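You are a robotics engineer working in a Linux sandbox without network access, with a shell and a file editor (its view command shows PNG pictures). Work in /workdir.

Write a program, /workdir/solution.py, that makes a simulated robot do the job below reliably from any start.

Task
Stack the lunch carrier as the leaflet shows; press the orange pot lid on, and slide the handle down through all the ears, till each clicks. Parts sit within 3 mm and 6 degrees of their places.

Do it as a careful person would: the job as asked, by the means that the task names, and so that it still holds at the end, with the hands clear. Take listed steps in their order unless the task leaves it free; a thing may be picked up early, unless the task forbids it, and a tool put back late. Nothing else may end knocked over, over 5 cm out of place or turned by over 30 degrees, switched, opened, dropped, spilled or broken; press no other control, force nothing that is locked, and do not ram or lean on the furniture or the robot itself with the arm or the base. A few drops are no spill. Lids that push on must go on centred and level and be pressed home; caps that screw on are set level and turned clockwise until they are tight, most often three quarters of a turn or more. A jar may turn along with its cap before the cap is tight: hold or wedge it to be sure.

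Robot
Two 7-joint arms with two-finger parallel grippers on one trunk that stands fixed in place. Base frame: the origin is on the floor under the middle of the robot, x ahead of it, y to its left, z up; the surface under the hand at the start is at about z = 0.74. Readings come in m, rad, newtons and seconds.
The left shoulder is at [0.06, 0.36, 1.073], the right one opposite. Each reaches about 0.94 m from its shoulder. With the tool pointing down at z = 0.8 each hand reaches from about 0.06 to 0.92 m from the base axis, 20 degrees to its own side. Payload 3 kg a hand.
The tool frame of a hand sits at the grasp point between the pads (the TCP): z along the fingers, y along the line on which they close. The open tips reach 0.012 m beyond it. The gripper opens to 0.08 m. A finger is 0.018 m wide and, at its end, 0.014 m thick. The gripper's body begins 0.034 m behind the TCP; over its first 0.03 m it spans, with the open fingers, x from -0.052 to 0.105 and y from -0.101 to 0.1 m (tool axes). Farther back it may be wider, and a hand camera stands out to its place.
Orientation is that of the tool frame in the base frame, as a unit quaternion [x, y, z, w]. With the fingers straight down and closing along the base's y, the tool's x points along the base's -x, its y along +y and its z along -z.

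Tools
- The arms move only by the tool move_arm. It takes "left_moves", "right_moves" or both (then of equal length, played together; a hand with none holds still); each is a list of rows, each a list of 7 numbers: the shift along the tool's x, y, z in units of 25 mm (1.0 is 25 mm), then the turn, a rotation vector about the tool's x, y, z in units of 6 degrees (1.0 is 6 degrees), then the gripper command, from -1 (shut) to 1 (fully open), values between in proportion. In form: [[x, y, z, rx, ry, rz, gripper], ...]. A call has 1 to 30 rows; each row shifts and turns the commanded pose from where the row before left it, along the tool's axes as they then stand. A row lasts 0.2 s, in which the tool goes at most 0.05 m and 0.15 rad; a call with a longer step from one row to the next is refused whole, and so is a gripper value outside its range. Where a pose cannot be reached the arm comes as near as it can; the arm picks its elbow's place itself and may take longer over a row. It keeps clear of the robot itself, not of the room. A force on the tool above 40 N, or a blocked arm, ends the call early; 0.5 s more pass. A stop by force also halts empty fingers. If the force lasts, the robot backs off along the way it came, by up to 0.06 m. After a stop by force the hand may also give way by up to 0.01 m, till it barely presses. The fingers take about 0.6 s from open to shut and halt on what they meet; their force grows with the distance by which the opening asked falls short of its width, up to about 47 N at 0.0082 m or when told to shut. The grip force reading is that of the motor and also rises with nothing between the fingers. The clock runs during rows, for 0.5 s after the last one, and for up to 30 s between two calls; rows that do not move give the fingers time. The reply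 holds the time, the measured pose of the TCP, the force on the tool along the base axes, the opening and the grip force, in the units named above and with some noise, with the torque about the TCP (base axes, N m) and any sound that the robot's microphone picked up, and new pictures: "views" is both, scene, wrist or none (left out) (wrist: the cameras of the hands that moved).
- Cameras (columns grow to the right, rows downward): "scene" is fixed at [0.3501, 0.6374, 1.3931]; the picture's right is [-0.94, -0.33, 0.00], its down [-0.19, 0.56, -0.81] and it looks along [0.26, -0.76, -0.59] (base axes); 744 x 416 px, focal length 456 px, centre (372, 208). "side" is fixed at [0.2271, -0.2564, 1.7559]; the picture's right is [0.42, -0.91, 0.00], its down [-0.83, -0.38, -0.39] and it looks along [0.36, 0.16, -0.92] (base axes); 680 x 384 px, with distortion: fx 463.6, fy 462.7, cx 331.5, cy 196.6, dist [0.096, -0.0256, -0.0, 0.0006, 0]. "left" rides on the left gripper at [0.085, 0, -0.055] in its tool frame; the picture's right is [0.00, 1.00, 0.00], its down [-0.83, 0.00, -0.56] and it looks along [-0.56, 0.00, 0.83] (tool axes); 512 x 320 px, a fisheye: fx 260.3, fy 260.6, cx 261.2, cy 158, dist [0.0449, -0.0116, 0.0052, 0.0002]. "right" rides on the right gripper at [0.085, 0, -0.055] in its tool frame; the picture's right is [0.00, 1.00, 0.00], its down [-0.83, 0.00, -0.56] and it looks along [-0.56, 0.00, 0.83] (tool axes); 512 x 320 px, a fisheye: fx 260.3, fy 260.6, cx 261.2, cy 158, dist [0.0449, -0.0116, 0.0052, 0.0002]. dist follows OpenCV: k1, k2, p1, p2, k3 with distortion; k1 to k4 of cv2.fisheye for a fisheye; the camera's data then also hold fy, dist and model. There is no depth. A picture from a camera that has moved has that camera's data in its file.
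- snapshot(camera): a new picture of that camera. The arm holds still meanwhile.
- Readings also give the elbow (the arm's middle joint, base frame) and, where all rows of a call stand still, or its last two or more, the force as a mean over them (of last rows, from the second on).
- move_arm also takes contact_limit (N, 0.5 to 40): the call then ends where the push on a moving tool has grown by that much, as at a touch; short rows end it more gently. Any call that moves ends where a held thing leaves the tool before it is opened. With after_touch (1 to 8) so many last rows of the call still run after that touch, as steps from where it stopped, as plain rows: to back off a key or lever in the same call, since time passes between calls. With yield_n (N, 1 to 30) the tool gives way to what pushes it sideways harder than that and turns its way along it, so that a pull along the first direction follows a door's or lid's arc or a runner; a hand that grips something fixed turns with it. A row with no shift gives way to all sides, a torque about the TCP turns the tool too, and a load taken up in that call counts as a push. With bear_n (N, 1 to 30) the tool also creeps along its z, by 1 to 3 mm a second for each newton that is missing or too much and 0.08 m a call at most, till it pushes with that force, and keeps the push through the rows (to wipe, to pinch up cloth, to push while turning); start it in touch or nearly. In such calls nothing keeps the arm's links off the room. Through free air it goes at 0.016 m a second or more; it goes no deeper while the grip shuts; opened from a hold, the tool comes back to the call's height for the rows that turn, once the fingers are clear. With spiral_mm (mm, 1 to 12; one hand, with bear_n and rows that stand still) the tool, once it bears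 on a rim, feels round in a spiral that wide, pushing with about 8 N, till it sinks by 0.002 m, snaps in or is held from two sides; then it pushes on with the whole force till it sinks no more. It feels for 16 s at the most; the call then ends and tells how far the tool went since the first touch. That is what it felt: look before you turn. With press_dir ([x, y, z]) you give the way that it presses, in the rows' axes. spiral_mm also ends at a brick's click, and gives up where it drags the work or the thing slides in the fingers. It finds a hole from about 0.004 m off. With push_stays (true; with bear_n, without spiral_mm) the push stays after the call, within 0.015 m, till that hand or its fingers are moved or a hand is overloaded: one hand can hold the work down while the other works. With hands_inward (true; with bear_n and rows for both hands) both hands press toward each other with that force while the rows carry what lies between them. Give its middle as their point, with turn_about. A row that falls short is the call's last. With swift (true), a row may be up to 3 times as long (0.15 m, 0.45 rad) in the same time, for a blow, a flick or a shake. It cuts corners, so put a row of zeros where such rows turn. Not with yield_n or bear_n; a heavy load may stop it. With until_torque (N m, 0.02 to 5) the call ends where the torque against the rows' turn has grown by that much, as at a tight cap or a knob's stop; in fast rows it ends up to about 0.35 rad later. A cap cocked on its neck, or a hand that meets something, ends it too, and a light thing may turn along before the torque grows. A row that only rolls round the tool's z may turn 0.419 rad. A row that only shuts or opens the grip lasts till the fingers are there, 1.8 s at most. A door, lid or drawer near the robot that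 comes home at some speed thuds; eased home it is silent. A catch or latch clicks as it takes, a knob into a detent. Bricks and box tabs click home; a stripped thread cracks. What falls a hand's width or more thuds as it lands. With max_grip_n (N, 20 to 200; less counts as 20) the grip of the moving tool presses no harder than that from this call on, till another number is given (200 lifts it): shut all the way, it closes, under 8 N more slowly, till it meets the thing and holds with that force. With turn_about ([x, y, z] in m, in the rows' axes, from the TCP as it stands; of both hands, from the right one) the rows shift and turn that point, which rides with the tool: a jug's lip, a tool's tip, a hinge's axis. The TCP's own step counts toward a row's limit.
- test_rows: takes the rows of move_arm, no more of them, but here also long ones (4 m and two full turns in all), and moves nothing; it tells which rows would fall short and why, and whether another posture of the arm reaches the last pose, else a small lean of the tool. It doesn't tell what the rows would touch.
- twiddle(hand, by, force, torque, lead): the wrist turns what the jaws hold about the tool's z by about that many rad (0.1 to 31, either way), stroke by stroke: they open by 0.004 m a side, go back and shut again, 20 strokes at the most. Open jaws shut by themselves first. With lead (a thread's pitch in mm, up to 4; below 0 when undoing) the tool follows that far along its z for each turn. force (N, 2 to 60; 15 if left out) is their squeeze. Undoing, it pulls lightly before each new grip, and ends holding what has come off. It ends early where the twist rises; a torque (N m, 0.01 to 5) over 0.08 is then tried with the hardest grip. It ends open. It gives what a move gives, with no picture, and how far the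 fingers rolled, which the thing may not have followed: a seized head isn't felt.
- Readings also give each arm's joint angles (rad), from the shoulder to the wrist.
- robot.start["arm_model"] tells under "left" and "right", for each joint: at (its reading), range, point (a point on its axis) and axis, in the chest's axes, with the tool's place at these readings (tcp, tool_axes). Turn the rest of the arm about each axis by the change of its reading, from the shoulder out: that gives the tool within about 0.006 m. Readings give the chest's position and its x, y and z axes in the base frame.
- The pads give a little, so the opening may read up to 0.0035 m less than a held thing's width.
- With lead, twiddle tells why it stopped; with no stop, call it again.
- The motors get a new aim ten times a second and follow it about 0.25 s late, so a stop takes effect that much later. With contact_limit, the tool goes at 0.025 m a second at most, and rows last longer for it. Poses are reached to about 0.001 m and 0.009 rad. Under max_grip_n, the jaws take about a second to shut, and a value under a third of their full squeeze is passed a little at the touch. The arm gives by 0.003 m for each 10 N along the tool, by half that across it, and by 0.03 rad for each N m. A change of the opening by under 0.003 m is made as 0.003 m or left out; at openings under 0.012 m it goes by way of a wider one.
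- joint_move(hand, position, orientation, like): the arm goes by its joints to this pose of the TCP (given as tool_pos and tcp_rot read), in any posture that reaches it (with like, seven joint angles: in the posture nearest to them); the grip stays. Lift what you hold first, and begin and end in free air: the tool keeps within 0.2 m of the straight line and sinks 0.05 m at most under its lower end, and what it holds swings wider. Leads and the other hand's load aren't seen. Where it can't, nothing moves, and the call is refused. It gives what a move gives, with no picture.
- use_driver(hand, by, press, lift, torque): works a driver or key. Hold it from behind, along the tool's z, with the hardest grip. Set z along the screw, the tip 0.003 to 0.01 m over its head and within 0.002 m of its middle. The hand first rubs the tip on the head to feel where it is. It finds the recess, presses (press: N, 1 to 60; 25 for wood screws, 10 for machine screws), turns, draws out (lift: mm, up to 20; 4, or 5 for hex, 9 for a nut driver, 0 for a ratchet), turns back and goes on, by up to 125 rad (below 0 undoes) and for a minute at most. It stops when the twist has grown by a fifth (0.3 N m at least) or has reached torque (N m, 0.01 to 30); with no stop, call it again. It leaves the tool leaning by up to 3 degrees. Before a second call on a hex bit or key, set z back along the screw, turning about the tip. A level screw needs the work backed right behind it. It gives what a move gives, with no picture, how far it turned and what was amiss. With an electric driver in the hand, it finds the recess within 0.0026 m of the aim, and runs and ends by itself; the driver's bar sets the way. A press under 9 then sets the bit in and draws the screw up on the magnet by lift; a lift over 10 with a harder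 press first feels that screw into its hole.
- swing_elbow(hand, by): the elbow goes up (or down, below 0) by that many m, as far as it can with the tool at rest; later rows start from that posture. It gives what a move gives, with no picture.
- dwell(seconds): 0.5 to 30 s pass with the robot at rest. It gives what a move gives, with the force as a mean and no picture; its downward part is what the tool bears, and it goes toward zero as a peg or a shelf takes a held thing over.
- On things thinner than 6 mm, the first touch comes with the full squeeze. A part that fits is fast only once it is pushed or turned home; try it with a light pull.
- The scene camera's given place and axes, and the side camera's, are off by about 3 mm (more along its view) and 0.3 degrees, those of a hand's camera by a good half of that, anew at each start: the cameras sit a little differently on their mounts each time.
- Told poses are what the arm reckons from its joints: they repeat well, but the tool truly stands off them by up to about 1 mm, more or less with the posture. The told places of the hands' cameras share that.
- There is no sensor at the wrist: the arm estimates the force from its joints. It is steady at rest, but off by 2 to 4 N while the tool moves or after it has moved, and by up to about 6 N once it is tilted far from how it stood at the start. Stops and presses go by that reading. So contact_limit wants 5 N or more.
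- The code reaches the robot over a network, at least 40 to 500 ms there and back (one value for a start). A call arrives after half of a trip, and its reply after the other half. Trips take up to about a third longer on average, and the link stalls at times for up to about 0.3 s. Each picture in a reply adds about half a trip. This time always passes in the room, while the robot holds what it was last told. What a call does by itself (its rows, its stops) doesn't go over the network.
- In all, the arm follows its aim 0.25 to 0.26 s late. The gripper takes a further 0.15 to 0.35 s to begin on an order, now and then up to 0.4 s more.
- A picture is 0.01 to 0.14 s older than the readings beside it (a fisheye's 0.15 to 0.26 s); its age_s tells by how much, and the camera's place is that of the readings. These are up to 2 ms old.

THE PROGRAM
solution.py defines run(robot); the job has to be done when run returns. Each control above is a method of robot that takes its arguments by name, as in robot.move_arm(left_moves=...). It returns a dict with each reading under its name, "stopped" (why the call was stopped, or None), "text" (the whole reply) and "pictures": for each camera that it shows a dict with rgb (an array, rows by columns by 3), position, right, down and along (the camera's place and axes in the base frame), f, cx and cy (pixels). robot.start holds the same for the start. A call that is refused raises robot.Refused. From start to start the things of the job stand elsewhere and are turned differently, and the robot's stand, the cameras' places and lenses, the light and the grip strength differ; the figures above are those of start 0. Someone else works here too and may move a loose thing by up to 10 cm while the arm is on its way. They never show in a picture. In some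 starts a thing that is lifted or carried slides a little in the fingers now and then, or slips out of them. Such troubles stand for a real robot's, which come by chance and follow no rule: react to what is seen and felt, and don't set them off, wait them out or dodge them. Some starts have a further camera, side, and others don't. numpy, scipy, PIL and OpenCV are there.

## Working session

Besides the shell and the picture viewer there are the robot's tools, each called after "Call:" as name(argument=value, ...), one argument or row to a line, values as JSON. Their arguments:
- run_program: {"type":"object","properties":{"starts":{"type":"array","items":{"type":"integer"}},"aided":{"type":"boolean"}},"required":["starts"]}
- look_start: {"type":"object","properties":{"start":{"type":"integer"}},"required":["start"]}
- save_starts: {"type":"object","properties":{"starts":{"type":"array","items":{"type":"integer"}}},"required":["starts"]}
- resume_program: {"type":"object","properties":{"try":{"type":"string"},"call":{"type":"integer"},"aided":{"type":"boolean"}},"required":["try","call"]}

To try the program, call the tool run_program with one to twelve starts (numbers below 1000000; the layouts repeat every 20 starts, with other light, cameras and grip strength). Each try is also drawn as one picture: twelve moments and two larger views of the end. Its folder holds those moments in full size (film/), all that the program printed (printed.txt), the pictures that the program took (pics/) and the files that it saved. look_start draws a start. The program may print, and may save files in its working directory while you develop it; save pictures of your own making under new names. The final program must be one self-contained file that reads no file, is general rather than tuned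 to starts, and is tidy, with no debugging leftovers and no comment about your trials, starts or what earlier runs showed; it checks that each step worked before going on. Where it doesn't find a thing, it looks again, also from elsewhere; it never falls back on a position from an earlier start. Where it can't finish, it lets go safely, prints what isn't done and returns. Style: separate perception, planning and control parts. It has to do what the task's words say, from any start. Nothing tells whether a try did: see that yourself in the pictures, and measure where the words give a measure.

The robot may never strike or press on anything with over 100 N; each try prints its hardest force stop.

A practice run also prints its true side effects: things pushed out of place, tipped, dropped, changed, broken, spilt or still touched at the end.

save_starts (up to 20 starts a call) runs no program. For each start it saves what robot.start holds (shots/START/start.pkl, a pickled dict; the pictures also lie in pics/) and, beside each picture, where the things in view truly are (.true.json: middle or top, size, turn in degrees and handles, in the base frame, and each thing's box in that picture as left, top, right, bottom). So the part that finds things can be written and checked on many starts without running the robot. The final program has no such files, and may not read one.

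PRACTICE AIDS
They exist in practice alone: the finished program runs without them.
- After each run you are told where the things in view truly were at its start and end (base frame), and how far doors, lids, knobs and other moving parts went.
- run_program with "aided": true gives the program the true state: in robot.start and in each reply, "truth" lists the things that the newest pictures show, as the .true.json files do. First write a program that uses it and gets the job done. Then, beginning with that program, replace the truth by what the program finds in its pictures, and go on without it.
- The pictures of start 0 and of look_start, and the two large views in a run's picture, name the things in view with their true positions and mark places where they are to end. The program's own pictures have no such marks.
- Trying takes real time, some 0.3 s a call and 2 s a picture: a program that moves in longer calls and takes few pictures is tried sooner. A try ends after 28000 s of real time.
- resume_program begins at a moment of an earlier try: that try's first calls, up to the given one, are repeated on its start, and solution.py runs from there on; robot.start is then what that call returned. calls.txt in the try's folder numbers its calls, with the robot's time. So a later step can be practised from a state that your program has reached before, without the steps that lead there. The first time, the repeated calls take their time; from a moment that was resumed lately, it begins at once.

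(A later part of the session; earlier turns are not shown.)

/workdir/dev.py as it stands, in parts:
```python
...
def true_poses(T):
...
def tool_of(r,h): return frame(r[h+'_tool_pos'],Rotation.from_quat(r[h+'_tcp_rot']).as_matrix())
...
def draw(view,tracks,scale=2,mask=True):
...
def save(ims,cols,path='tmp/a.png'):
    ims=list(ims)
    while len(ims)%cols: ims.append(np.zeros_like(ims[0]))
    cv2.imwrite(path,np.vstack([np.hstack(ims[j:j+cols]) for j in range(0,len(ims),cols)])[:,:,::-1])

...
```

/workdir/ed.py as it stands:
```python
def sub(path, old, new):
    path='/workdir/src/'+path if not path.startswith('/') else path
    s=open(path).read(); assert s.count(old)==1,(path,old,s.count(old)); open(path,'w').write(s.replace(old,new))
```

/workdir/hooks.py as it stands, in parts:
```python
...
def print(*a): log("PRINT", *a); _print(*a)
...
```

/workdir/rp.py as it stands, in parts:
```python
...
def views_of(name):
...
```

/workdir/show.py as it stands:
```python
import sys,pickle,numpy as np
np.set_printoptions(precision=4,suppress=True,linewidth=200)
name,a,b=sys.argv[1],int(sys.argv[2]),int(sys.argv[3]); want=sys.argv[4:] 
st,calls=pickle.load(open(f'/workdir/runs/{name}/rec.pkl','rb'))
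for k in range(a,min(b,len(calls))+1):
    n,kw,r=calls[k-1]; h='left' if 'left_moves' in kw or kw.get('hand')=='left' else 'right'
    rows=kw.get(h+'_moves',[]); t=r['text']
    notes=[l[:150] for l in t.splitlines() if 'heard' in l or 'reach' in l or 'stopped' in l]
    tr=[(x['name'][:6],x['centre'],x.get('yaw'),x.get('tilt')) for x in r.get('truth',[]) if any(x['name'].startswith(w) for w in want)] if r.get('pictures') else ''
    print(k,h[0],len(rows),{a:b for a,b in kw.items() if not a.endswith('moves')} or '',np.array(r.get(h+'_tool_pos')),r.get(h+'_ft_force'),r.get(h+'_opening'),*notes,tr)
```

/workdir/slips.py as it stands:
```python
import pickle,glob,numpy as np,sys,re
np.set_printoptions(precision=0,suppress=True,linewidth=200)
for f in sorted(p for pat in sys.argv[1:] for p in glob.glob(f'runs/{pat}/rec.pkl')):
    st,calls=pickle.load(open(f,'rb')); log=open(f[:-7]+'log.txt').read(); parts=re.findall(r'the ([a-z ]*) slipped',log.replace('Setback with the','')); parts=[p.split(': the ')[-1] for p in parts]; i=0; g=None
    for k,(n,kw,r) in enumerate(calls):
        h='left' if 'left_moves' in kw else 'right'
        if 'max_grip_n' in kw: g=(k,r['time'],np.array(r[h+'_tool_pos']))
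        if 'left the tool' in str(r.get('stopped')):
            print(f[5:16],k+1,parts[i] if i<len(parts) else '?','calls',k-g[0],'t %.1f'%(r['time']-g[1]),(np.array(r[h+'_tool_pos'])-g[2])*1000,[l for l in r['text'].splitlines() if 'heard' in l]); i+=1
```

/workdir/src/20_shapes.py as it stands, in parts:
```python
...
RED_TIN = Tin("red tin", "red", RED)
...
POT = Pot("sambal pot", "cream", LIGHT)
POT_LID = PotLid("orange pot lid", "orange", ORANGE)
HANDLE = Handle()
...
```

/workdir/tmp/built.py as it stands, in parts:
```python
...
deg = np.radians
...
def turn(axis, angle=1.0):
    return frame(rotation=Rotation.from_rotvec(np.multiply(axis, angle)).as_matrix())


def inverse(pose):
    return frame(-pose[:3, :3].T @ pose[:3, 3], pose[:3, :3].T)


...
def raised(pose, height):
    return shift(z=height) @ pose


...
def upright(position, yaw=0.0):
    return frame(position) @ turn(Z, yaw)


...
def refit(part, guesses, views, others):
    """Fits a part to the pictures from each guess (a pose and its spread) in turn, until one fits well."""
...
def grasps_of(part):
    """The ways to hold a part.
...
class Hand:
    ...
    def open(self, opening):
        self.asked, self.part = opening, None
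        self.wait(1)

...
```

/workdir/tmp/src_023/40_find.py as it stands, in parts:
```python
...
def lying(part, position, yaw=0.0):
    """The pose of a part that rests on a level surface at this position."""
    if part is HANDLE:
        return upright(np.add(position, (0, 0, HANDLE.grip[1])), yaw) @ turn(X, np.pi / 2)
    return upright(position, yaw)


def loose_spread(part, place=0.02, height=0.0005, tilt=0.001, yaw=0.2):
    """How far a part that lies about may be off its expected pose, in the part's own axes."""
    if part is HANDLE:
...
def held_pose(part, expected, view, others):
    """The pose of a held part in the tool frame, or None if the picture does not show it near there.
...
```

Call:
run_program(
  starts=[100,101,102,103,104,105,106,107,108,109,110,111],
)

```text
start 100: the program ran to its end; ended at 465 s after 230 calls; force stops 0; side effects: none; picture: runs/025_start100/film.png
truly, at the start (base frame, m): cream rice tin middle [0.686, -0.252, 0.779], turned 72.0 degrees; green vegetable tin middle [0.676, 0.013, 0.779], turned -90.0 degrees; yellow inner lid middle [0.709, 0.178, 0.761], turned -18.0 degrees; red tempeh tin middle [0.456, 0.009, 0.779], turned 86.0 degrees; sambal pot middle [0.564, -0.122, 0.766], turned 119.0 degrees; cream top lid middle [0.491, 0.218, 0.768], turned 180.0 degrees; orange pot lid middle [0.563, -0.28, 0.757], turned 32.0 degrees; strap handle middle [0.598, -0.417, 0.76], turned -90.0 degrees; grey work board middle [0.59, -0.187, 0.746], turned -90.0 degrees; lunch carrier leaflet middle [0.893, 0.008, 0.873], turned -91.0 degrees
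truly, at the end (base frame, m): cream rice tin middle [0.7, -0.25, 0.779], turned -5.0 degrees; green vegetable tin middle [0.699, -0.25, 0.827], turned 175.0 degrees; yellow inner lid middle [0.7, -0.25, 0.836], turned 5.0 degrees; red tempeh tin middle [0.699, -0.25, 0.875], turned -5.0 degrees; sambal pot middle [0.699, -0.25, 0.868], turned 114.0 degrees; cream top lid middle [0.698, -0.25, 0.912], turned 162.0 degrees; orange pot lid middle [0.699, -0.25, 0.88], turned 26.0 degrees; strap handle middle [0.7, -0.25, 0.877], turned 176.0 degrees
The carrier is stacked; pot lid and handle clicked.

start 101: the program ran to its end; ended at 368 s after 197 calls; force stops 0; side effects: none; picture: runs/025_start101/film.png
truly, at the start (base frame, m): cream rice tin middle [0.656, -0.118, 0.779], turned -10.0 degrees; green vegetable tin middle [0.646, 0.122, 0.779], turned -90.0 degrees; yellow inner lid middle [0.647, 0.277, 0.761], turned -90.0 degrees; red tempeh tin middle [0.468, 0.104, 0.779], turned -95.0 degrees; sambal pot middle [0.531, -0.029, 0.766], turned 118.0 degrees; cream top lid middle [0.442, 0.287, 0.768], turned 143.0 degrees; orange pot lid middle [0.492, -0.159, 0.757], turned 143.0 degrees; strap handle middle [0.569, -0.308, 0.76], turned -90.0 degrees; grey work board middle [0.56, -0.078, 0.746], turned -90.0 degrees; lunch carrier leaflet middle [0.911, 0.154, 0.873], turned -94.0 degrees
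truly, at the end (base frame, m): cream rice tin middle [0.656, -0.118, 0.779], turned -10.0 degrees; green vegetable tin middle [0.657, -0.118, 0.827], turned 170.0 degrees; yellow inner lid middle [0.657, -0.117, 0.836], turned -113.0 degrees; red tempeh tin middle [0.656, -0.117, 0.875], turned 170.0 degrees; sambal pot middle [0.656, -0.116, 0.868], turned 123.0 degrees; cream top lid middle [0.657, -0.117, 0.912], turned 120.0 degrees; orange pot lid middle [0.656, -0.116, 0.88], turned 118.0 degrees; strap handle middle [0.656, -0.118, 0.877], turned 170.0 degrees
The carrier is stacked; pot lid and handle clicked.

start 102: the program ran to its end; ended at 473 s after 246 calls; force stops 0; side effects: none; picture: runs/025_start102/film.png
truly, at the start (base frame, m): cream rice tin middle [0.544, -0.288, 0.779], turned 88.0 degrees; green vegetable tin middle [0.577, -0.019, 0.779], turned -91.0 degrees; yellow inner lid middle [0.578, 0.136, 0.761], turned -91.0 degrees; red tempeh tin middle [0.372, 0.012, 0.779], turned -167.0 degrees; sambal pot middle [0.418, -0.168, 0.766], turned -55.0 degrees; cream top lid middle [0.352, 0.191, 0.768], turned -30.0 degrees; orange pot lid middle [0.423, -0.262, 0.757], turned 34.0 degrees; strap handle middle [0.497, -0.449, 0.76], turned -91.0 degrees; lunch carrier leaflet middle [0.852, 0.022, 0.873], turned -83.0 degrees; grey work board middle [0.49, -0.219, 0.746], turned -91.0 degrees
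truly, at the end (base frame, m): cream rice tin middle [0.561, -0.29, 0.779], turned 176.0 degrees; green vegetable tin middle [0.56, -0.29, 0.827], turned -4.0 degrees; yellow inner lid middle [0.56, -0.29, 0.836], turned -96.0 degrees; red tempeh tin middle [0.56, -0.291, 0.875], turned 175.0 degrees; sambal pot middle [0.56, -0.291, 0.868], turned -60.0 degrees; cream top lid middle [0.56, -0.29, 0.912], turned -46.0 degrees; orange pot lid middle [0.56, -0.291, 0.88], turned 66.0 degrees; strap handle middle [0.561, -0.29, 0.877], turned 175.0 degrees
Setback with the green tin: the green tin is not where it was.
The carrier is stacked; pot lid and handle clicked.

start 103: the program ran to its end; ended at 407 s after 214 calls; force stops 0; side effects: none; picture: runs/025_start103/film.png
truly, at the start (base frame, m): cream rice tin middle [0.59, -0.18, 0.779], turned -90.0 degrees; green vegetable tin middle [0.635, 0.02, 0.779], turned -90.0 degrees; yellow inner lid middle [0.635, 0.175, 0.761], turned -90.0 degrees; red tempeh tin middle [0.472, 0.0, 0.779], turned 93.0 degrees; sambal pot middle [0.491, -0.111, 0.766], turned -107.0 degrees; cream top lid middle [0.47, 0.26, 0.767], turned -115.0 degrees; orange pot lid middle [0.492, -0.23, 0.757], turned 135.0 degrees; strap handle middle [0.56, -0.41, 0.76], turned -90.0 degrees; grey work board middle [0.55, -0.18, 0.746], turned -90.0 degrees; lunch carrier leaflet middle [0.9, 0.07, 0.873], turned -85.0 degrees
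truly, at the end (base frame, m): cream rice tin middle [0.621, -0.17, 0.779], turned -4.0 degrees; green vegetable tin middle [0.62, -0.171, 0.827], turned 175.0 degrees; yellow inner lid middle [0.62, -0.171, 0.836], turned -95.0 degrees; red tempeh tin middle [0.62, -0.171, 0.875], turned -5.0 degrees; sambal pot middle [0.619, -0.171, 0.868], turned -82.0 degrees; cream top lid middle [0.619, -0.171, 0.912], turned -131.0 degrees; orange pot lid middle [0.619, -0.171, 0.88], turned 130.0 degrees; strap handle middle [0.621, -0.17, 0.877], turned 176.0 degrees
The carrier is stacked; pot lid and handle clicked.

start 104: the program ran to its end; ended at 516 s after 251 calls; force stops 0; side effects: none; picture: runs/025_start104/film.png
truly, at the start (base frame, m): cream rice tin middle [0.768, -0.093, 0.779], turned 93.0 degrees; green vegetable tin middle [0.737, 0.117, 0.779], turned -90.0 degrees; yellow inner lid middle [0.774, 0.288, 0.761], turned -6.0 degrees; red tempeh tin middle [0.527, 0.07, 0.779], turned -171.0 degrees; sambal pot middle [0.561, -0.08, 0.766], turned 161.0 degrees; cream top lid middle [0.563, 0.332, 0.768], turned -40.0 degrees; orange pot lid middle [0.57, -0.173, 0.757], turned 54.0 degrees; strap handle middle [0.662, -0.313, 0.76], turned -90.0 degrees; grey work board middle [0.652, -0.083, 0.746], turned -90.0 degrees
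truly, at the end (base frame, m): cream rice tin middle [0.768, -0.092, 0.779], turned 174.0 degrees; green vegetable tin middle [0.768, -0.092, 0.827], turned -6.0 degrees; yellow inner lid middle [0.768, -0.092, 0.836], turned 1.0 degrees; red tempeh tin middle [0.767, -0.093, 0.875], turned 174.0 degrees; sambal pot middle [0.768, -0.093, 0.868], turned 156.0 degrees; cream top lid middle [0.767, -0.093, 0.912], turned -58.0 degrees; orange pot lid middle [0.768, -0.093, 0.88], turned 19.0 degrees; strap handle middle [0.768, -0.092, 0.877], turned 174.0 degrees
The carrier is stacked; pot lid and handle clicked.

start 105: the program ran to its end; ended at 480 s after 277 calls; force stops 0; side effects: none; picture: runs/025_start105/film.png
truly, at the start (base frame, m): cream rice tin middle [0.742, -0.05, 0.779], turned -89.0 degrees; green vegetable tin middle [0.783, 0.15, 0.779], turned -89.0 degrees; yellow inner lid middle [0.781, 0.305, 0.761], turned -89.0 degrees; red tempeh tin middle [0.623, 0.148, 0.779], turned -89.0 degrees; sambal pot middle [0.63, 0.008, 0.766], turned -39.0 degrees; cream top lid middle [0.593, 0.32, 0.768], turned 7.0 degrees; orange pot lid middle [0.646, -0.128, 0.757], turned -22.0 degrees; strap handle middle [0.715, -0.281, 0.76], turned -89.0 degrees; grey work board middle [0.702, -0.051, 0.746], turned -89.0 degrees
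truly, at the end (base frame, m): cream rice tin middle [0.759, -0.06, 0.779], turned -4.0 degrees; green vegetable tin middle [0.76, -0.06, 0.827], turned 175.0 degrees; yellow inner lid middle [0.76, -0.06, 0.836], turned -123.0 degrees; red tempeh tin middle [0.76, -0.059, 0.875], turned -5.0 degrees; sambal pot middle [0.76, -0.059, 0.868], turned -13.0 degrees; cream top lid middle [0.76, -0.058, 0.912], turned -10.0 degrees; orange pot lid middle [0.76, -0.059, 0.88], turned -42.0 degrees; strap handle middle [0.759, -0.06, 0.877], turned 175.0 degrees
Setback with the yellow inner lid: the fingers missed the yellow inner lid.
The carrier is stacked; pot lid and handle clicked.

start 106: the program ran to its end; ended at 461 s after 265 calls; force stops 0; side effects: none; picture: runs/025_start106/film.png
truly, at the start (base frame, m): cream rice tin middle [0.71, -0.149, 0.779], turned 99.0 degrees; green vegetable tin middle [0.679, 0.015, 0.779], turned -89.0 degrees; yellow inner lid middle [0.676, 0.17, 0.761], turned -89.0 degrees; red tempeh tin middle [0.519, 0.012, 0.779], turned -89.0 degrees; sambal pot middle [0.493, -0.111, 0.766], turned -61.0 degrees; cream top lid middle [0.536, 0.233, 0.768], turned 99.0 degrees; orange pot lid middle [0.587, -0.239, 0.757], turned 140.0 degrees; strap handle middle [0.613, -0.416, 0.76], turned -89.0 degrees; grey work board middle [0.598, -0.186, 0.746], turned -89.0 degrees
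truly, at the end (base frame, m): cream rice tin middle [0.71, -0.15, 0.779], turned 176.0 degrees; green vegetable tin middle [0.708, -0.15, 0.827], turned 177.0 degrees; yellow inner lid middle [0.71, -0.15, 0.836], turned -65.0 degrees; red tempeh tin middle [0.708, -0.15, 0.875], turned 177.0 degrees; sambal pot middle [0.707, -0.151, 0.868], turned -129.0 degrees; cream top lid middle [0.707, -0.151, 0.912], turned 82.0 degrees; orange pot lid middle [0.707, -0.151, 0.88], turned 106.0 degrees; strap handle middle [0.71, -0.15, 0.877], turned 177.0 degrees
Setback with the sambal pot: the sambal pot did not stay in its seat.
The carrier is stacked; pot lid and handle clicked.

start 107: the program ran to its end; ended at 640 s after 310 calls; force stops 0; side effects: none; picture: runs/025_start107/film.png
truly, at the start (base frame, m): cream rice tin middle [0.609, -0.093, 0.779], turned 117.0 degrees; green vegetable tin middle [0.585, 0.12, 0.779], turned -90.0 degrees; yellow inner lid middle [0.606, 0.294, 0.761], turned 34.0 degrees; red tempeh tin middle [0.406, 0.115, 0.779], turned 8.0 degrees; sambal pot middle [0.409, -0.023, 0.766], turned -7.0 degrees; cream top lid middle [0.408, 0.325, 0.768], turned -153.0 degrees; orange pot lid middle [0.44, -0.149, 0.757], turned -166.0 degrees; strap handle middle [0.51, -0.31, 0.76], turned -90.0 degrees; grey work board middle [0.5, -0.08, 0.746], turned -90.0 degrees; lunch carrier leaflet middle [0.869, 0.15, 0.873], turned -94.0 degrees
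truly, at the end (base frame, m): cream rice tin middle [0.61, -0.093, 0.779], turned 175.0 degrees; green vegetable tin middle [0.609, -0.093, 0.827], turned 174.0 degrees; yellow inner lid middle [0.609, -0.094, 0.836], turned 15.0 degrees; red tempeh tin middle [0.609, -0.093, 0.875], turned -5.0 degrees; sambal pot middle [0.609, -0.093, 0.868], turned -13.0 degrees; cream top lid middle [0.61, -0.094, 0.912], turned -168.0 degrees; orange pot lid middle [0.609, -0.093, 0.88], turned 179.0 degrees; strap handle middle [0.61, -0.093, 0.877], turned 174.0 degrees
Setback with the green tin: the cream tin slipped out of the fingers.
Setback with the sambal pot: the sambal pot slipped out of the fingers.
Setback with the cream top lid: the cream top lid slipped out of the fingers.
Setback with the handle: the handle slipped out of the fingers.
The carrier is stacked; pot lid and handle clicked.

start 108: the program ran to its end; ended at 421 s after 198 calls; force stops 0; side effects: none; picture: runs/025_start108/film.png
truly, at the start (base frame, m): cream rice tin middle [0.659, -0.145, 0.779], turned 174.0 degrees; green vegetable tin middle [0.635, 0.121, 0.779], turned -91.0 degrees; yellow inner lid middle [0.637, 0.276, 0.761], turned -91.0 degrees; red tempeh tin middle [0.437, 0.055, 0.779], turned 7.0 degrees; sambal pot middle [0.449, -0.047, 0.766], turned -91.0 degrees; cream top lid middle [0.46, 0.297, 0.768], turned -167.0 degrees; orange pot lid middle [0.471, -0.132, 0.757], turned 61.0 degrees; strap handle middle [0.556, -0.308, 0.76], turned -91.0 degrees; grey work board middle [0.548, -0.078, 0.746], turned -91.0 degrees; lunch carrier leaflet middle [0.899, 0.141, 0.873], turned -97.0 degrees
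truly, at the end (base frame, m): cream rice tin middle [0.659, -0.145, 0.779], turned 174.0 degrees; green vegetable tin middle [0.659, -0.145, 0.827], turned 174.0 degrees; yellow inner lid middle [0.659, -0.144, 0.836], turned -110.0 degrees; red tempeh tin middle [0.659, -0.144, 0.875], turned -6.0 degrees; sambal pot middle [0.658, -0.144, 0.868], turned -95.0 degrees; cream top lid middle [0.659, -0.143, 0.912], turned 175.0 degrees; orange pot lid middle [0.658, -0.144, 0.88], turned 55.0 degrees; strap handle middle [0.659, -0.145, 0.877], turned 174.0 degrees
The carrier is stacked; pot lid and handle clicked.

start 109: the program ran to its end; ended at 350 s after 208 calls; force stops 0; side effects: none; picture: runs/025_start109/film.png
truly, at the start (base frame, m): cream rice tin middle [0.602, -0.276, 0.779], turned -105.0 degrees; green vegetable tin middle [0.635, -0.03, 0.779], turned -90.0 degrees; yellow inner lid middle [0.669, 0.13, 0.761], turned 119.0 degrees; red tempeh tin middle [0.441, -0.054, 0.779], turned 135.0 degrees; sambal pot middle [0.45, -0.2, 0.766], turned -90.0 degrees; cream top lid middle [0.456, 0.194, 0.768], turned -9.0 degrees; orange pot lid middle [0.45, -0.29, 0.757], turned -90.0 degrees; strap handle middle [0.56, -0.46, 0.76], turned -90.0 degrees; grey work board middle [0.55, -0.23, 0.746], turned -90.0 degrees
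truly, at the end (base frame, m): cream rice tin middle [0.6, -0.275, 0.779], turned 175.0 degrees; green vegetable tin middle [0.6, -0.275, 0.827], turned 176.0 degrees; yellow inner lid middle [0.6, -0.275, 0.836], turned 114.0 degrees; red tempeh tin middle [0.6, -0.275, 0.875], turned 175.0 degrees; sambal pot middle [0.6, -0.275, 0.868], turned -95.0 degrees; cream top lid middle [0.601, -0.275, 0.912], turned -27.0 degrees; orange pot lid middle [0.6, -0.275, 0.88], turned -79.0 degrees; strap handle middle [0.6, -0.275, 0.877], turned 175.0 degrees
The carrier is stacked; pot lid and handle clicked.

start 110: the program ran to its end; ended at 509 s after 265 calls; force stops 0; side effects: none; picture: runs/025_start110/film.png
truly, at the start (base frame, m): cream rice tin middle [0.551, -0.11, 0.779], turned -85.0 degrees; green vegetable tin middle [0.583, 0.139, 0.779], turned -90.0 degrees; yellow inner lid middle [0.582, 0.294, 0.761], turned -90.0 degrees; red tempeh tin middle [0.423, 0.138, 0.779], turned -90.0 degrees; sambal pot middle [0.431, 0.007, 0.766], turned -171.0 degrees; cream top lid middle [0.397, 0.31, 0.768], turned -136.0 degrees; orange pot lid middle [0.398, -0.122, 0.757], turned -90.0 degrees; strap handle middle [0.508, -0.292, 0.76], turned -90.0 degrees; lunch carrier leaflet middle [0.816, 0.185, 0.873], turned -94.0 degrees; grey work board middle [0.498, -0.062, 0.746], turned -90.0 degrees
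truly, at the end (base frame, m): cream rice tin middle [0.55, -0.11, 0.779], turned -5.0 degrees; green vegetable tin middle [0.55, -0.11, 0.827], turned 175.0 degrees; yellow inner lid middle [0.549, -0.109, 0.836], turned -109.0 degrees; red tempeh tin middle [0.549, -0.109, 0.875], turned 175.0 degrees; sambal pot middle [0.549, -0.109, 0.868], turned -177.0 degrees; cream top lid middle [0.548, -0.11, 0.912], turned -154.0 degrees; orange pot lid middle [0.549, -0.109, 0.88], turned -96.0 degrees; strap handle middle [0.55, -0.11, 0.877], turned 175.0 degrees
Setback with the green tin: the green tin slipped out of the fingers.
Setback with the green tin: the green tin has moved.
The carrier is stacked; pot lid and handle clicked.

start 111: the program ran to its end; ended at 399 s after 230 calls; force stops 0; side effects: none; picture: runs/025_start111/film.png
truly, at the start (base frame, m): cream rice tin middle [0.668, -0.164, 0.779], turned -89.0 degrees; green vegetable tin middle [0.633, 0.107, 0.779], turned -90.0 degrees; yellow inner lid middle [0.633, 0.262, 0.761], turned -90.0 degrees; red tempeh tin middle [0.449, 0.061, 0.779], turned 84.0 degrees; sambal pot middle [0.445, -0.05, 0.766], turned -76.0 degrees; cream top lid middle [0.491, 0.291, 0.768], turned 47.0 degrees; orange pot lid middle [0.485, -0.166, 0.757], turned -132.0 degrees; strap handle middle [0.555, -0.323, 0.76], turned -90.0 degrees; grey work board middle [0.547, -0.093, 0.746], turned -90.0 degrees; lunch carrier leaflet middle [0.91, 0.163, 0.873], turned -89.0 degrees
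truly, at the end (base frame, m): cream rice tin middle [0.667, -0.164, 0.779], turned -5.0 degrees; green vegetable tin middle [0.667, -0.164, 0.827], turned 175.0 degrees; yellow inner lid middle [0.667, -0.164, 0.836], turned -82.0 degrees; red tempeh tin middle [0.668, -0.165, 0.875], turned -4.0 degrees; sambal pot middle [0.667, -0.166, 0.868], turned -81.0 degrees; cream top lid middle [0.668, -0.165, 0.912], turned 30.0 degrees; orange pot lid middle [0.667, -0.166, 0.88], turned -137.0 degrees; strap handle middle [0.667, -0.164, 0.877], turned 176.0 degrees
The carrier is stacked; pot lid and handle clicked.
```

```bash
cd /workdir && sed -n '/take.*green/,/add cream top/p' runs/025_start106/log.txt | cut -c1-140 | grep -v "route\|feel #.* False" | head -90
```

```text
#30 take right green tin
     fit #32 green tin sup 0.88 sh 0.87 g [0] d [-0.2  0.1 -0.7  0.1 -0.  -0.4] z 751.2
     fit #32 green tin sup 0.88 sh 0.87 g [0] d [ 0.   0.  -0.   0.  -0.   0.1] z 751.2
   shut 0.003 36.2
#37 put_in_stack right
     fit #41 green tin sup 0.81 sh 0.75 g [0] d [ 0.4 -0.3  0.2 -0.2 -0.1 -0.4] z 837.1
     fit #41 cream tin sup 0.82 sh 0.69 g [0] d [-0.1  0.2  0.   0.   0.   0.2] z 751.9
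     fit #43 green tin sup 0.80 sh 0.75 g [0] d [ 0.  -0.1  0.  -0.   0.   0.1] z 813.5
     fit #43 cream tin sup 0.81 sh 0.69 g [0] d [0.1 0.1 0.1 0.  0.  0. ] z 751.9
     fit #46 green tin sup 0.79 sh 0.74 g [0] d [ 0.   0.2  0.1  0.1 -0.  -0. ] z 799.4
     fit #46 cream tin sup 0.71 sh 0.66 g [0] d [-0.2 -0.  -0.1 -0.  -0.  -0.3] z 751.8
   seated? green tin True [ 0.6 -0.3 -0.5  0.2 -0.2  0.2] from base [-0.6  0.4  0.2]
     fit #49 green tin sup 0.84 sh 0.90 g [0] d [ 0.6 -0.5 -0.5 -0.2 -0.2 -0.3] z 799.4
   seated? green tin True [ 0.6 -0.5 -0.5 -0.2 -0.2 -0.3] from base [-0.6  0.6 -0.3]
#49 add yellow inner lid
     fit #53 yellow inner lid sup 0.99 sh 1.00 g [0] d [ 0.6  0.  -0.9  0.1  0.2 -0. ] z 751.0
#53 take left yellow inner lid
     fit #55 yellow inner lid sup 0.98 sh 0.87 g [0] d [ 0.5  0.3 -0.   0.1  0.1  0. ] z 751.8
   shut 0.0207 36.4
#60 set_down left
     fit #64 yellow inner lid sup 0.99 sh 0.73 g [0] d [ 0.2  0.2  0.1  0.1 -0.  -0. ] z 825.9
   #65 stopped in row 23 (left hand): the force on the tool changed by as muc
   feel #65 True [-0.4  0.5 -4.1 -0.1  0.  -0.4] F [0.1, -2.0, 1.6] z 770.5
     fit #68 yellow inner lid sup 0.98 sh 1.00 g [0] d [ 0.1  0.3 -0.1 -0.1  0.1 -0. ] z 751.8
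     fit #73 yellow inner lid sup 0.96 sh 1.00 g [0] d [-0.3  0.2 -0.3 -0.   0.1  0. ] z 751.6
#73 take right yellow inner lid
     fit #75 yellow inner lid sup 0.95 sh 0.86 g [0] d [ 0.3 -0.1 -0.2 -0.   0.1 -0. ] z 751.7
   shut 0.0207 36.0
#80 put_in_stack right
     fit #84 yellow inner lid sup 0.99 sh 0.72 g [0] d [-0.1  0.3  0.4  0.   0.3  0. ] z 887.0
     fit #84 green tin sup 0.84 sh 0.47 g [0] d [-0.2  0.2 -0.  -0.   0.   0.4] z 799.9
     fit #86 yellow inner lid sup 0.99 sh 0.72 g [0] d [-0.  0. -0. -0. -0. -0.] z 860.4
     fit #86 green tin sup 0.77 sh 0.47 g [0] d [ 0.1  0.  -0.1  0.   0.   0.4] z 799.8
   seated? yellow inner lid True [ 1.4 -0.4 -0.   0.   0.   0. ] from base [ 0.9  0.7 26.9]
   seated? yellow inner lid True [ 0.9 -0.4 -0.  -0.  -0.1  0. ] from base [ 0.4  0.5 26.9]
#91 add red tin
     fit #94 red tin sup 0.95 sh 0.93 g [0] d [-0.4  0.4 -0.8  0.   0.1  0.9] z 751.1
     fit #94 red tin sup 0.95 sh 0.93 g [0] d [-0.  0. -0.  0.  0. -0.] z 751.1
#94 take right red tin
     fit #96 red tin sup 0.90 sh 0.87 g [0] d [ 0.1 -0.1 -0.5  0.  -0.1 -0.1] z 751.4
     fit #96 red tin sup 0.91 sh 0.87 g [0] d [ 0.  -0.   0.   0.  -0.1  0. ] z 751.4
   shut 0.003 36.1
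#101 put_in_stack right
     fit #105 red tin sup 0.77 sh 0.76 g [0] d [-0.4 -0.5  0.2  0.1 -0.3  0.6] z 885.8
     fit #105 green tin sup 0.86 sh 0.53 g [0] d [ 0.  -0.1 -0.  -0.  -0.   0. ] z 799.9
     fit #107 red tin sup 0.79 sh 0.76 g [0] d [ 0.  -0.1  0.  -0.  -0.   0.1] z 861.3
     fit #107 green tin sup 0.86 sh 0.53 g [0] d [ 0.1 -0.  -0.1 -0.   0.  -0.4] z 799.8
     fit #110 red tin sup 0.79 sh 0.76 g [0] d [ 0.   0.1  0.2  0.1 -0.  -0.1] z 847.5
     fit #110 green tin sup 0.72 sh 0.43 g [0] d [-0.1 -0.1 -0.1  0.   0.  -0.1] z 799.8
   seated? red tin True [-0.9  0.1 -0.3  0.1 -0.3  0.2] from base [ 0.3  0.3 -0.1]
     fit #113 red tin sup 0.85 sh 0.90 g [0] d [-0.9  0.1 -0.2 -0.5 -0.  -0.3] z 847.7
   seated? red tin True [-0.9  0.1 -0.2 -0.5 -0.  -0.3] from base [ 0.3  0.4 -0.6]
#113 add sambal pot
     fit #116 sambal pot sup 0.99 sh 1.00 g [0] d [ 0.9  0.7  0.2  0.  -0.1 -0. ] z 751.9
#116 take right sambal pot
     fit #118 sambal pot sup 0.95 sh 1.00 g [0] d [ 0.2  0.   0.4  0.1 -0.2 -0. ] z 752.1
   shut 0.0354 20.0
#123 put_in_stack right
     fit #127 sambal pot sup 0.70 sh 0.74 g [2] d [ 2.4  1.5 -9.2 -0.2  0.3  0. ] z 924.5
     fit #127 red tin sup 0.91 sh 0.81 g [0] d [ 0.   0.4 -0.4  0.  -0.   0.5] z 847.5
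     fit #129 sambal pot sup 0.72 sh 0.74 g [0] d [ 0.1 -0.1 -0.2 -0.2  0.1  0. ] z 909.3
     fit #129 red tin sup 0.87 sh 0.81 g [0] d [-0.2 -0.  -0.4  0.  -0.   0. ] z 847.5
   seated? sambal pot True [ 0.1 -0.3 -2.   0.1 -0.2 -0. ] from base [ 0.4  0.  -1.1]
   seated? sambal pot False [-2.6 -1.1 -0.2  0.1 -0.2 -0. ] from base [-2.4 -0.5 -1.2]
PRINT Setback with the sambal pot: the sambal pot did not stay in its seat.
#136 free_hands
#138 survey
     fit #148 red tin sup 0.90 sh 1.00 g [0] d [ 2.4  0.9 -1.5 -0.  -0.   0.5] z 846.4
     search sambal pot 0.13 {} [ 586.1 -237.2  739.8]
     search sambal pot 1.01 {'on_board': False} [ 706.7 -151.   854.1]
   found level 751.6 missing []
     fit #151 sambal pot sup 0.98 sh 1.00 g [0] d [-0.6  0.8  0.5  1.1  1.7 -0. ] z 854.6
#151 take right sambal pot
     fit #153 sambal pot sup 0.82 sh 1.00 g [0] d [ 0.  -0.1  0.1  0.3 -0.4 -0. ] z 854.6
   shut 0.0357 20.3
#158 put_in_stack right
     fit #162 sambal pot sup 0.86 sh 0.69 g [0] d [ 1.1  0.7  0.5  0.3 -0.   0. ] z 934.9
     fit #162 red tin sup 0.85 sh 0.83 g [0] d [ 1.9  1.  -0.4  0.  -0.   0.7] z 847.5
   stack moved [ 1.9  1.  -0.4  0.  -0.   0.7]
     fit #164 sambal pot sup 0.96 sh 0.68 g [0] d [ 0.4  0.  -0.2  0.  -0.2 -0. ] z 908.4
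     fit #164 red tin sup 0.85 sh 0.82 g [0] d [ 0.  -0.  -0.3 -0.  -0.  -1.2] z 847.5
   seated? sambal pot True [0.2 0.  0.2 0.3 0.2 0. ] from base [  0.4   0.3 -60.1]
   seated? sambal pot True [-0.  -0.7 -0.1  0.  -0.  -0. ] from base [ -0.4   0.1 -60.1]
#171 add orange pot lid
     fit #175 orange pot lid sup 0.99 sh 1.00 g [0] d [ 0.5  0.4  0.3 -0.  -0.  -0. ] z 752.0
#175 take right orange pot lid
     fit #177 orange pot lid sup 0.95 sh 1.00 g [0] d [ 0.   0.2 -0.  -0.   0.  -0. ] z 751.6
   shut 0.043 17.2
#182 put_in_stack right
     fit #186 orange pot lid sup 0.93 sh 0.68 g [0] d [ 0.5  0.  -0.1  0.   0.1  0. ] z 933.4
```

```bash
cd /workdir && sed -n '/add yellow/,/PRINT/p' runs/025_start105/log.txt | cut -c1-140 | head -30; python slips.py '025_*'
```

```text
#52 add yellow inner lid
   route yellow inner lid 6.8 left halt lean 0 [700.   50.  752.5]
     fit #55 yellow inner lid sup 0.99 sh 1.00 g [0] d [ 1.6  1.1 -0.6  0.   0.2 -0. ] z 751.9
#55 take left yellow inner lid
   feel #56 False [-0.6 -0.   0.1  0.  -0.  -0. ] F [2.1, 1.1, 0.7] z 799.8
     fit #57 yellow inner lid sup 0.99 sh 0.87 g [0] d [ 0.3 -0.2 -0.7  0.   0.2  0. ] z 751.7
   feel #59 False [ 0.5 -0.  -0.6  0.  -0.  -0. ] F [1.7, 0.7, 0.8] z 770.3
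   shut 0.0 29.3
PRINT Setback with the yellow inner lid: the fingers missed the yellow inner lid.
025_start10 20 cream tin calls 2 t 2.9 [ 1. -0. 25.] []
025_start10 129 sambal pot calls 3 t 4.8 [  0.   0. 189.] ['heard: thud']
025_start10 211 cream top lid calls 3 t 3.9 [-0. -0. 92.] []
025_start10 259 handle calls 2 t 2.5 [-1.  0. 25.] []
025_start11 41 green tin calls 4 t 4.7 [  9. -51.  97.] []
```

```bash
cd /workdir && python show.py 025_start106 127 137 | cut -c1-200; sed -n '/^#123/,/PRINT/p' runs/025_start106/log.txt | grep -E "feel|#13" | cut -c1-150; python show.py 025_start105 55 66 | cut -c1-200; grep -A14 "PRINT Setback" runs/025_start105/log.txt | cut -c1-120
```

```text
127 r 2 {'views': 'wrist'} [ 0.7089 -0.1478  0.9615] [2.9, 2.1, -0.8] 0.0352 []
128 r 5 {'contact_limit': 7} [ 0.7067 -0.15    0.9461] [1.3, 0.3, -0.2] 0.0352 
129 r 2 {'views': 'wrist'} [ 0.7067 -0.15    0.9465] [1.3, 0.3, 0.0] 0.0352 []
130 r 2 {'contact_limit': 7} [ 0.7058 -0.1496  0.941 ] [2.1, 0.8, 0.8] 0.0352 
131 r 8 {'contact_limit': 7} [ 0.7056 -0.1506  0.9112] [1.4, 1.3, 0.1] 0.0352 
132 r 2 {'contact_limit': 7} [ 0.7069 -0.1496  0.9063] [1.8, 0.0, 0.9] 0.0352 
133 r 10 {'contact_limit': 7} [ 0.7061 -0.1504  0.8893] [-1.3, 0.0, 0.8] 0.0352 
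134 r 1  [ 0.7061 -0.1504  0.8893] [-1.7, -0.2, 1.2] 0.0451 
135 r 4  [ 0.7056 -0.1506  0.9397] [-0.2, 0.6, -0.9] 0.0451 
136 r 2 {'views': 'wrist'} [ 0.7055 -0.1506  0.9393] [-0.2, 0.6, -0.9] 0.0451 []
137 r 3  [ 0.7063 -0.1498  1.0198] [2.0, 0.3, -1.4] 0.0451 
   feel #128 False [-0.5 -0.2 -0.2 -0.3  0.2  0.5] F [1.3, 0.3, -0.2] z 946.1
   feel #130 False [ 0.3  0.4  0.  -0.  -0.3 -0.1] F [2.1, 0.8, 0.8] z 941.0
   feel #131 False [ 0.6 -0.5 -0.2  0.4  0.1 -0.1] F [1.4, 1.3, 0.1] z 911.2
   feel #132 False [-0.8  0.3 -0.2 -0.4  0.1 -0.1] F [1.8, 0.0, 0.9] z 906.3
   feel #133 False [ 0.1 -0.4  0.5 -0.1 -0.2 -0.1] F [-1.3, 0.0, 0.8] z 889.3
55 l 2 {'views': 'wrist'} [0.7787 0.3052 0.841 ] [-0.4, 0.1, -1.7] 0.0496 []
56 l 9 {'contact_limit': 9} [0.7813 0.3057 0.7998] [2.1, 1.1, 0.7] 0.0496 
57 l 2 {'views': 'wrist'} [0.7812 0.3058 0.7996] [2.0, 1.1, 0.6] 0.0496 []
58 l 1  [0.7815 0.3059 0.7944] [1.3, -0.5, -1.0] 0.0496 
59 l 9 {'contact_limit': 7} [0.7805 0.3055 0.7703] [1.7, 0.7, 0.8] 0.0496 
60 l 1 {'max_grip_n': 200} [0.7805 0.3055 0.7703] [1.7, 0.7, 0.7] 0.0 
61 l 2  [0.7805 0.3054 0.7703] [1.6, 0.7, 0.8] 0.0 
62 l 1  [0.7805 0.3054 0.7703] [1.6, 0.7, 0.7] 0.0496 
63 l 7  [0.7809 0.305  1.0197] [-0.8, 1.1, 0.5] 0.0496 
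64 l 12  [0.3796 0.529  1.0839] [2.1, 0.8, -0.4] 0.0496 
65 l 1  [0.38   0.5293 1.0839] [0.6, 0.5, -1.0] 0.0796 
66 r 1  [ 0.3786 -0.5275  1.0841] [-1.0, -0.4, 0.6] 0.08 
PRINT Setback with the yellow inner lid: the fingers missed the yellow inner lid.
#62 free_hands
#64 survey
     fit #74 green tin sup 0.71 sh 1.00 g [0] d [2.  0.1 1.  0.  0.  0.6] z 801.6
   found level 752.5 missing []
   route yellow inner lid 7.1 left halt lean 0 [700.   50.  752.5]
     fit #77 yellow inner lid sup 0.98 sh 1.00 g [0] d [ 2.6  0.8 -0.8 -0.1  0.2 -0. ] z 751.7
#77 take left yellow inner lid
   feel #78 False [ 0.1  0.9  0.7  0.  -0.2 -0.1] F [1.7, -0.3, 0.4] z 799.0
     fit #79 yellow inner lid sup 0.95 sh 0.87 g [0] d [ 0.3  0.1 -0.6 -0.   0.3 -0. ] z 751.9
   feel #81 False [-0.3 -0.1 -0.1 -0.1  0.2 -0.1] F [0.4, -0.5, -0.2] z 770.0
   shut 0.0206 40.8
#84 set_down left
     fit #88 yellow inner lid sup 0.98 sh 0.73 g [0] d [ 0.3 -0.  -0.2  0.2  0.   0. ] z 826.2
   #89 stopped in row 23 (left hand): the force on the tool changed by as muc
```

```bash
cd /workdir && python show.py 025_start105 77 77 | cut -c1-200; cat > tmp/v1.py <<'E'
import sys; sys.path.insert(0,'/workdir')
from rp import *
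calls,view=views_of('025_start106')
ims=[]
for k in (129,164):
    v=view(k); g=inverse(grasps_of(POT)[0].pose)
    oth=[(RED_TIN,upright((.708,-.150,.848)))]
    best=None
    for sunk in np.arange(0,0.0121,0.002):
        t=refit(POT,[(raised(v.tool@g,-sunk),[.002,.002,.002,.01,.01,.03])],[v],oth)
        print(k,sunk,'%.2f'%t.support,(inverse(v.tool)@t.pose)[:3,3]*1000)
        if best is None or t.support>best.support: best=t
    im=draw(v,[best],4)[::-1,::-1][300:1000,700:1400]; ims.append(im)
save(ims,2)
E
python tmp/v1.py
```

```text
77 l 2 {'views': 'wrist'} [0.7299 0.2311 0.8444] [-1.4, 0.6, 0.5] 0.0496 []
129 0.0 0.71 [-0.34  0.47 33.66]
129 0.002 0.71 [-0.49  0.44 33.81]
129 0.004 0.71 [-0.66  0.4  34.  ]
129 0.006 0.73 [-0.85  0.38 34.23]
129 0.008 0.67 [-1.8   0.21 35.53]
129 0.01 0.73 [-2.64  0.02 36.68]
129 0.012 0.73 [-2.93 -0.01 37.11]
164 0.0 0.97 [-1.31 -0.07 28.26]
164 0.002 0.97 [-1.38 -0.05 28.31]
164 0.004 0.97 [-1.44 -0.05 28.36]
164 0.006 0.97 [-1.51 -0.04 28.42]
164 0.008 0.97 [-1.58 -0.02 28.48]
164 0.01 0.97 [-1.66 -0.01 28.55]
164 0.012 0.20 [-2.05  0.18 37.34]
```

View /workdir/tmp/a.png

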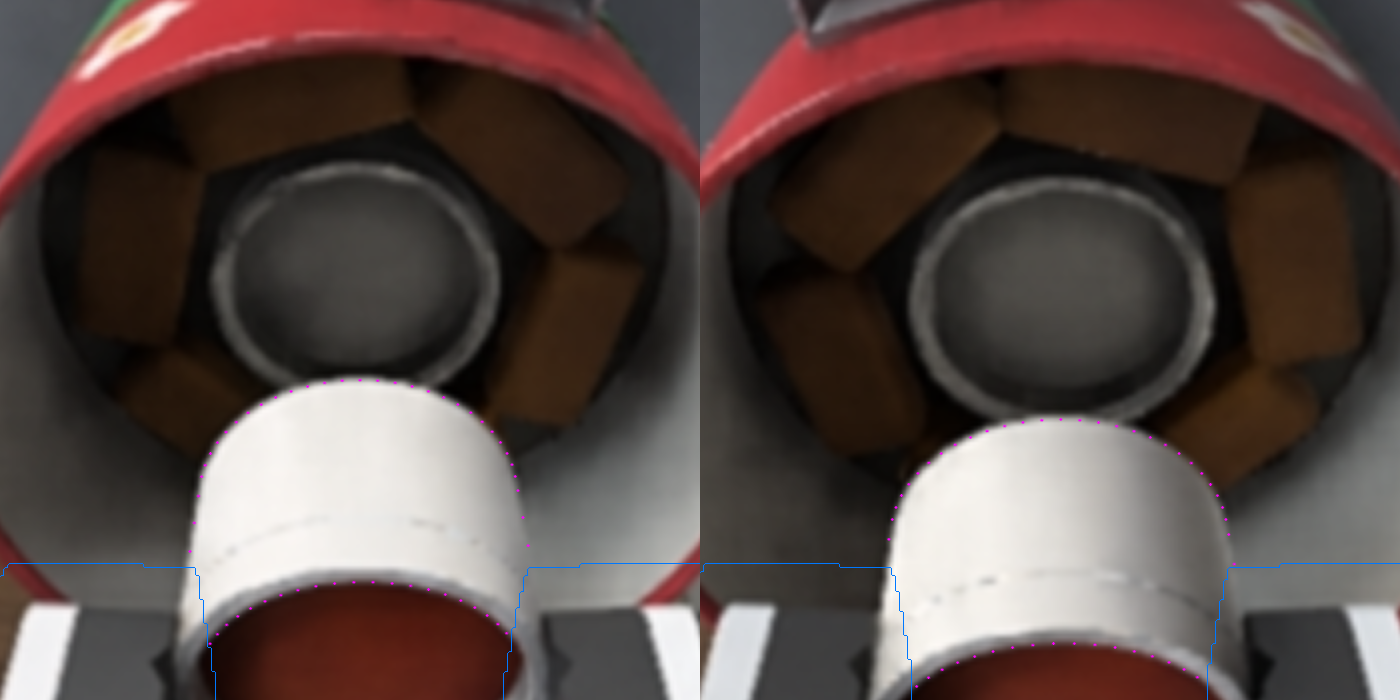

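```bash
cd /workdir && cat > t34.py <<'E'
"""held pot / pot lid: priors vs truth"""
from rp import *
rng=np.random.default_rng(0)
S={POT:[],POT_LID:[]}
for name in [os.path.basename(d) for p in ('020','021','023') for d in sorted(glob.glob(f'runs/{p}_*'))]:
    calls,view=views_of(name); last=None; held=None
    for k,c in enumerate(calls,1):
        h='left' if 'left_moves' in c[1] else 'right'
        if c[2].get('pictures'):
            P=true_poses({t['name']:t for t in c[2]['truth']})
            if held and held[0] in P and c[2][h+'_opening']<0.044 and abs(c[2][h+'_opening']-held[2])<0.002 and P[held[0]][2,3]>0.89:
                v=view(k); S[held[0]].append((name,k,v,held[1],inverse(v.tool)@P[held[0]],[(q,p) for q,p in P.items() if q is not held[0] and q is not HANDLE]))
            last=P
        if c[1].get('max_grip_n')==20:
            o=c[2][h+'_opening']; part=POT if 0.033<o<0.039 else POT_LID if 0.041<o<0.045 else None
            held=(part,inverse(tool_of(c[2],h))@last[part],o) if part in last else None
        elif 'max_grip_n' in c[1]: held=None
pickle.dump({str(p):[(n,k) for n,k,*_ in s] for p,s in S.items()},open('tmp/held_small.pkl','wb'))
for part in S:
    for lat,zs,sunks in [(.002,.002,(0,.006,.012,.018)),(.001,.005,(0,.006,.012,.018)),(.0007,.005,(0,.006,.012,.018)),(.0004,.005,(0,.006,.012,.018))]:
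        R=[]
        for name,k,v,exp,true,oth in S[part]:
            poses=[raised(v.tool@exp,-s) for s in sunks]+[v.tool@turn(Y,s)@exp for s in deg([7,-7,15,-15])]
            t=refit(part,[(p,[lat,lat,zs,.01,.01,.03]) for p in poses],[v],oth)
            R.append(np.r_[t.support,(inverse(v.tool)@t.pose-true)[:3,3]*1000,(true-exp)[:3,3]*1000])
        R=np.array(R); sl=R[:,6]>2
        print(part,lat,zs,len(R),'mean',R.mean(0)[:4],'sd',R.std(0)[:4],'max',abs(R).max(0)[1:4])
        if lat in(.002,.0007): print(R[sl][::2])
E
python t34.py
```

```text
sambal pot 0.002 0.002 56 mean [ 0.85 -0.75  0.24 -0.15] sd [0.06 0.54 0.47 0.62] max [2.25 1.13 1.93]
[]
sambal pot 0.001 0.005 56 mean [ 0.83 -0.58  0.25 -0.28] sd [0.07 0.49 0.45 0.62] max [1.74 1.23 1.71]
sambal pot 0.0007 0.005 56 mean [ 0.81 -0.41  0.25 -0.43] sd [0.07 0.43 0.45 0.57] max [1.49 1.39 1.55]
[]
sambal pot 0.0004 0.005 56 mean [ 0.78 -0.22  0.17 -0.58] sd [0.09 0.6  0.51 0.55] max [3.62 1.56 1.62]
orange pot lid 0.002 0.002 57 mean [0.91 0.04 0.01 0.26] sd [0.06 0.44 0.39 0.59] max [1.34 1.2  1.89]
[]
orange pot lid 0.001 0.005 57 mean [ 0.9  -0.04  0.01  0.32] sd [0.07 0.39 0.39 0.64] max [0.88 1.17 2.13]
orange pot lid 0.0007 0.005 57 mean [ 0.89 -0.07  0.01  0.34] sd [0.08 0.4  0.4  0.68] max [0.92 1.09 2.24]
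[]
orange pot lid 0.0004 0.005 57 mean [ 0.87 -0.05  0.    0.32] sd [0.09 0.65 0.42 0.83] max [3.57 1.01 3.08]
```

```bash
cd /workdir && cat > tmp/e1.py <<'E'
import sys; sys.path.insert(0,'/workdir')
from ed import sub
sub('40_find.py','''    if part is HANDLE:
        spread = [0.0001, 0.003, 0.003, 0.05, 0.001, 0.001]
    else:
        tilt = 0.03 if part.radius > 0.04 else 0.01
        spread = [0.002, 0.002, 0.002, tilt, tilt, 0.03]
''','''    if part is HANDLE:
        spread = [0.0001, 0.003, 0.003, 0.05, 0.001, 0.001]
    elif part in (POT, POT_LID):  # too small to tell their distance by their size, but they only slide straight down
        spread = [0.0008, 0.0008, 0.005, 0.01, 0.01, 0.03]
    else:
        spread = [0.002, 0.002, 0.002, 0.03, 0.03, 0.03]
''')
E
python tmp/e1.py; cat > tmp/v1.py <<'E'
import sys; sys.path.insert(0,'/workdir')
from rp import *
calls,view=views_of('025_start106')
g=inverse(grasps_of(POT)[0].pose)
for k in (127,129):
    v=view(k); g=held_pose(POT,g,v,[(RED_TIN,upright((.708,-.150,.848)))]); print(g[:3,3]*1000)
E
python tmp/v1.py; cat drift.py; python drift.py '021_*' | cut -c1-200
```

```text
[-0.43  0.5  33.89]
[-0.67  0.46 33.9 ]
"""offsets of the stacked parts from the base, by the last truth seen"""
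from rp import *
rows=[]
for name in sorted(os.path.basename(p) for pat in sys.argv[1:] for p in glob.glob('runs/'+pat)):
    st,calls=pickle.load(open(f'runs/{name}/rec.pkl','rb')); last={}
    base=None; out={}
    for _,k,r in calls:
        if r.get('pictures') and r.get('truth'):
            T={NAMES[t['name']]:t for t in r['truth'] if t['name'] in NAMES}
            if CREAM_TIN in T: base=np.array(T[CREAM_TIN]['centre'])
            for p,t in T.items():
                if base is not None and np.hypot(*(np.array(t['centre'])-base)[:2])<0.008: out[p]=(np.array(t['centre'])-base)[:2]*1000
    row=[out.get(p,[np.nan]*2) for p in SEATS]; rows.append(row)
    print(name,*['%3.0f%3.0f |'%tuple(x) for x in row])
print(list(SEATS)); print(np.nanmean(rows,0).T); print(np.nanstd(rows,0).T)
021_start11   1  0 |   0  1 |  -1  1 |   0  1 |   0  1 |   0  1 |   0  0 |
021_start15  -1  1 |  -1  0 |  -2  0 |  -2 -1 |  -2 -1 |  -2  0 |  -1  0 |
021_start16   0  0 |   0  0 |  -1  0 |  -1 -1 |  -1 -1 |   0  0 |   0 -2 |
021_start17   0 -1 |   0 -1 |   0 -2 |   0 -2 |   0 -2 |   1 -2 |   0 -3 |
021_start18  -1  0 |   0 -1 |  -1 -1 |  -1 -1 |  -1 -1 |   0 -1 |  -1 -1 |
021_start19   0  0 |   0  0 |   0  0 |   0  0 |   0  0 |   0  1 |  -1 -3 |
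021_start47   0  0 |  -1  0 |  -1  1 |  -1  1 |  -1  1 |   0  0 |  -2  0 |
021_start49   0  1 |   0  0 |   0  0 |   0  1 |   0  1 |   0  0 |   0 -1 |
021_start50   0 -2 |   0 -1 |   1 -2 |   1 -2 |   1 -2 |   1 -1 |   1 -4 |
021_start53   1  1 |   0  0 |   0  0 |   0  0 |   0  0 |   0  1 |   0  0 |
[green tin, yellow inner lid, red tin, sambal pot, orange pot lid, cream top lid, handle]
[[ 0.  -0.2 -0.5 -0.4 -0.4  0.  -0.4]
 [-0.  -0.2 -0.3 -0.4 -0.4 -0.1 -1.4]]
[[0.63 0.4  0.81 0.8  0.8  0.77 0.8 ]
 [0.89 0.6  1.   1.11 1.11 0.94 1.43]]
```

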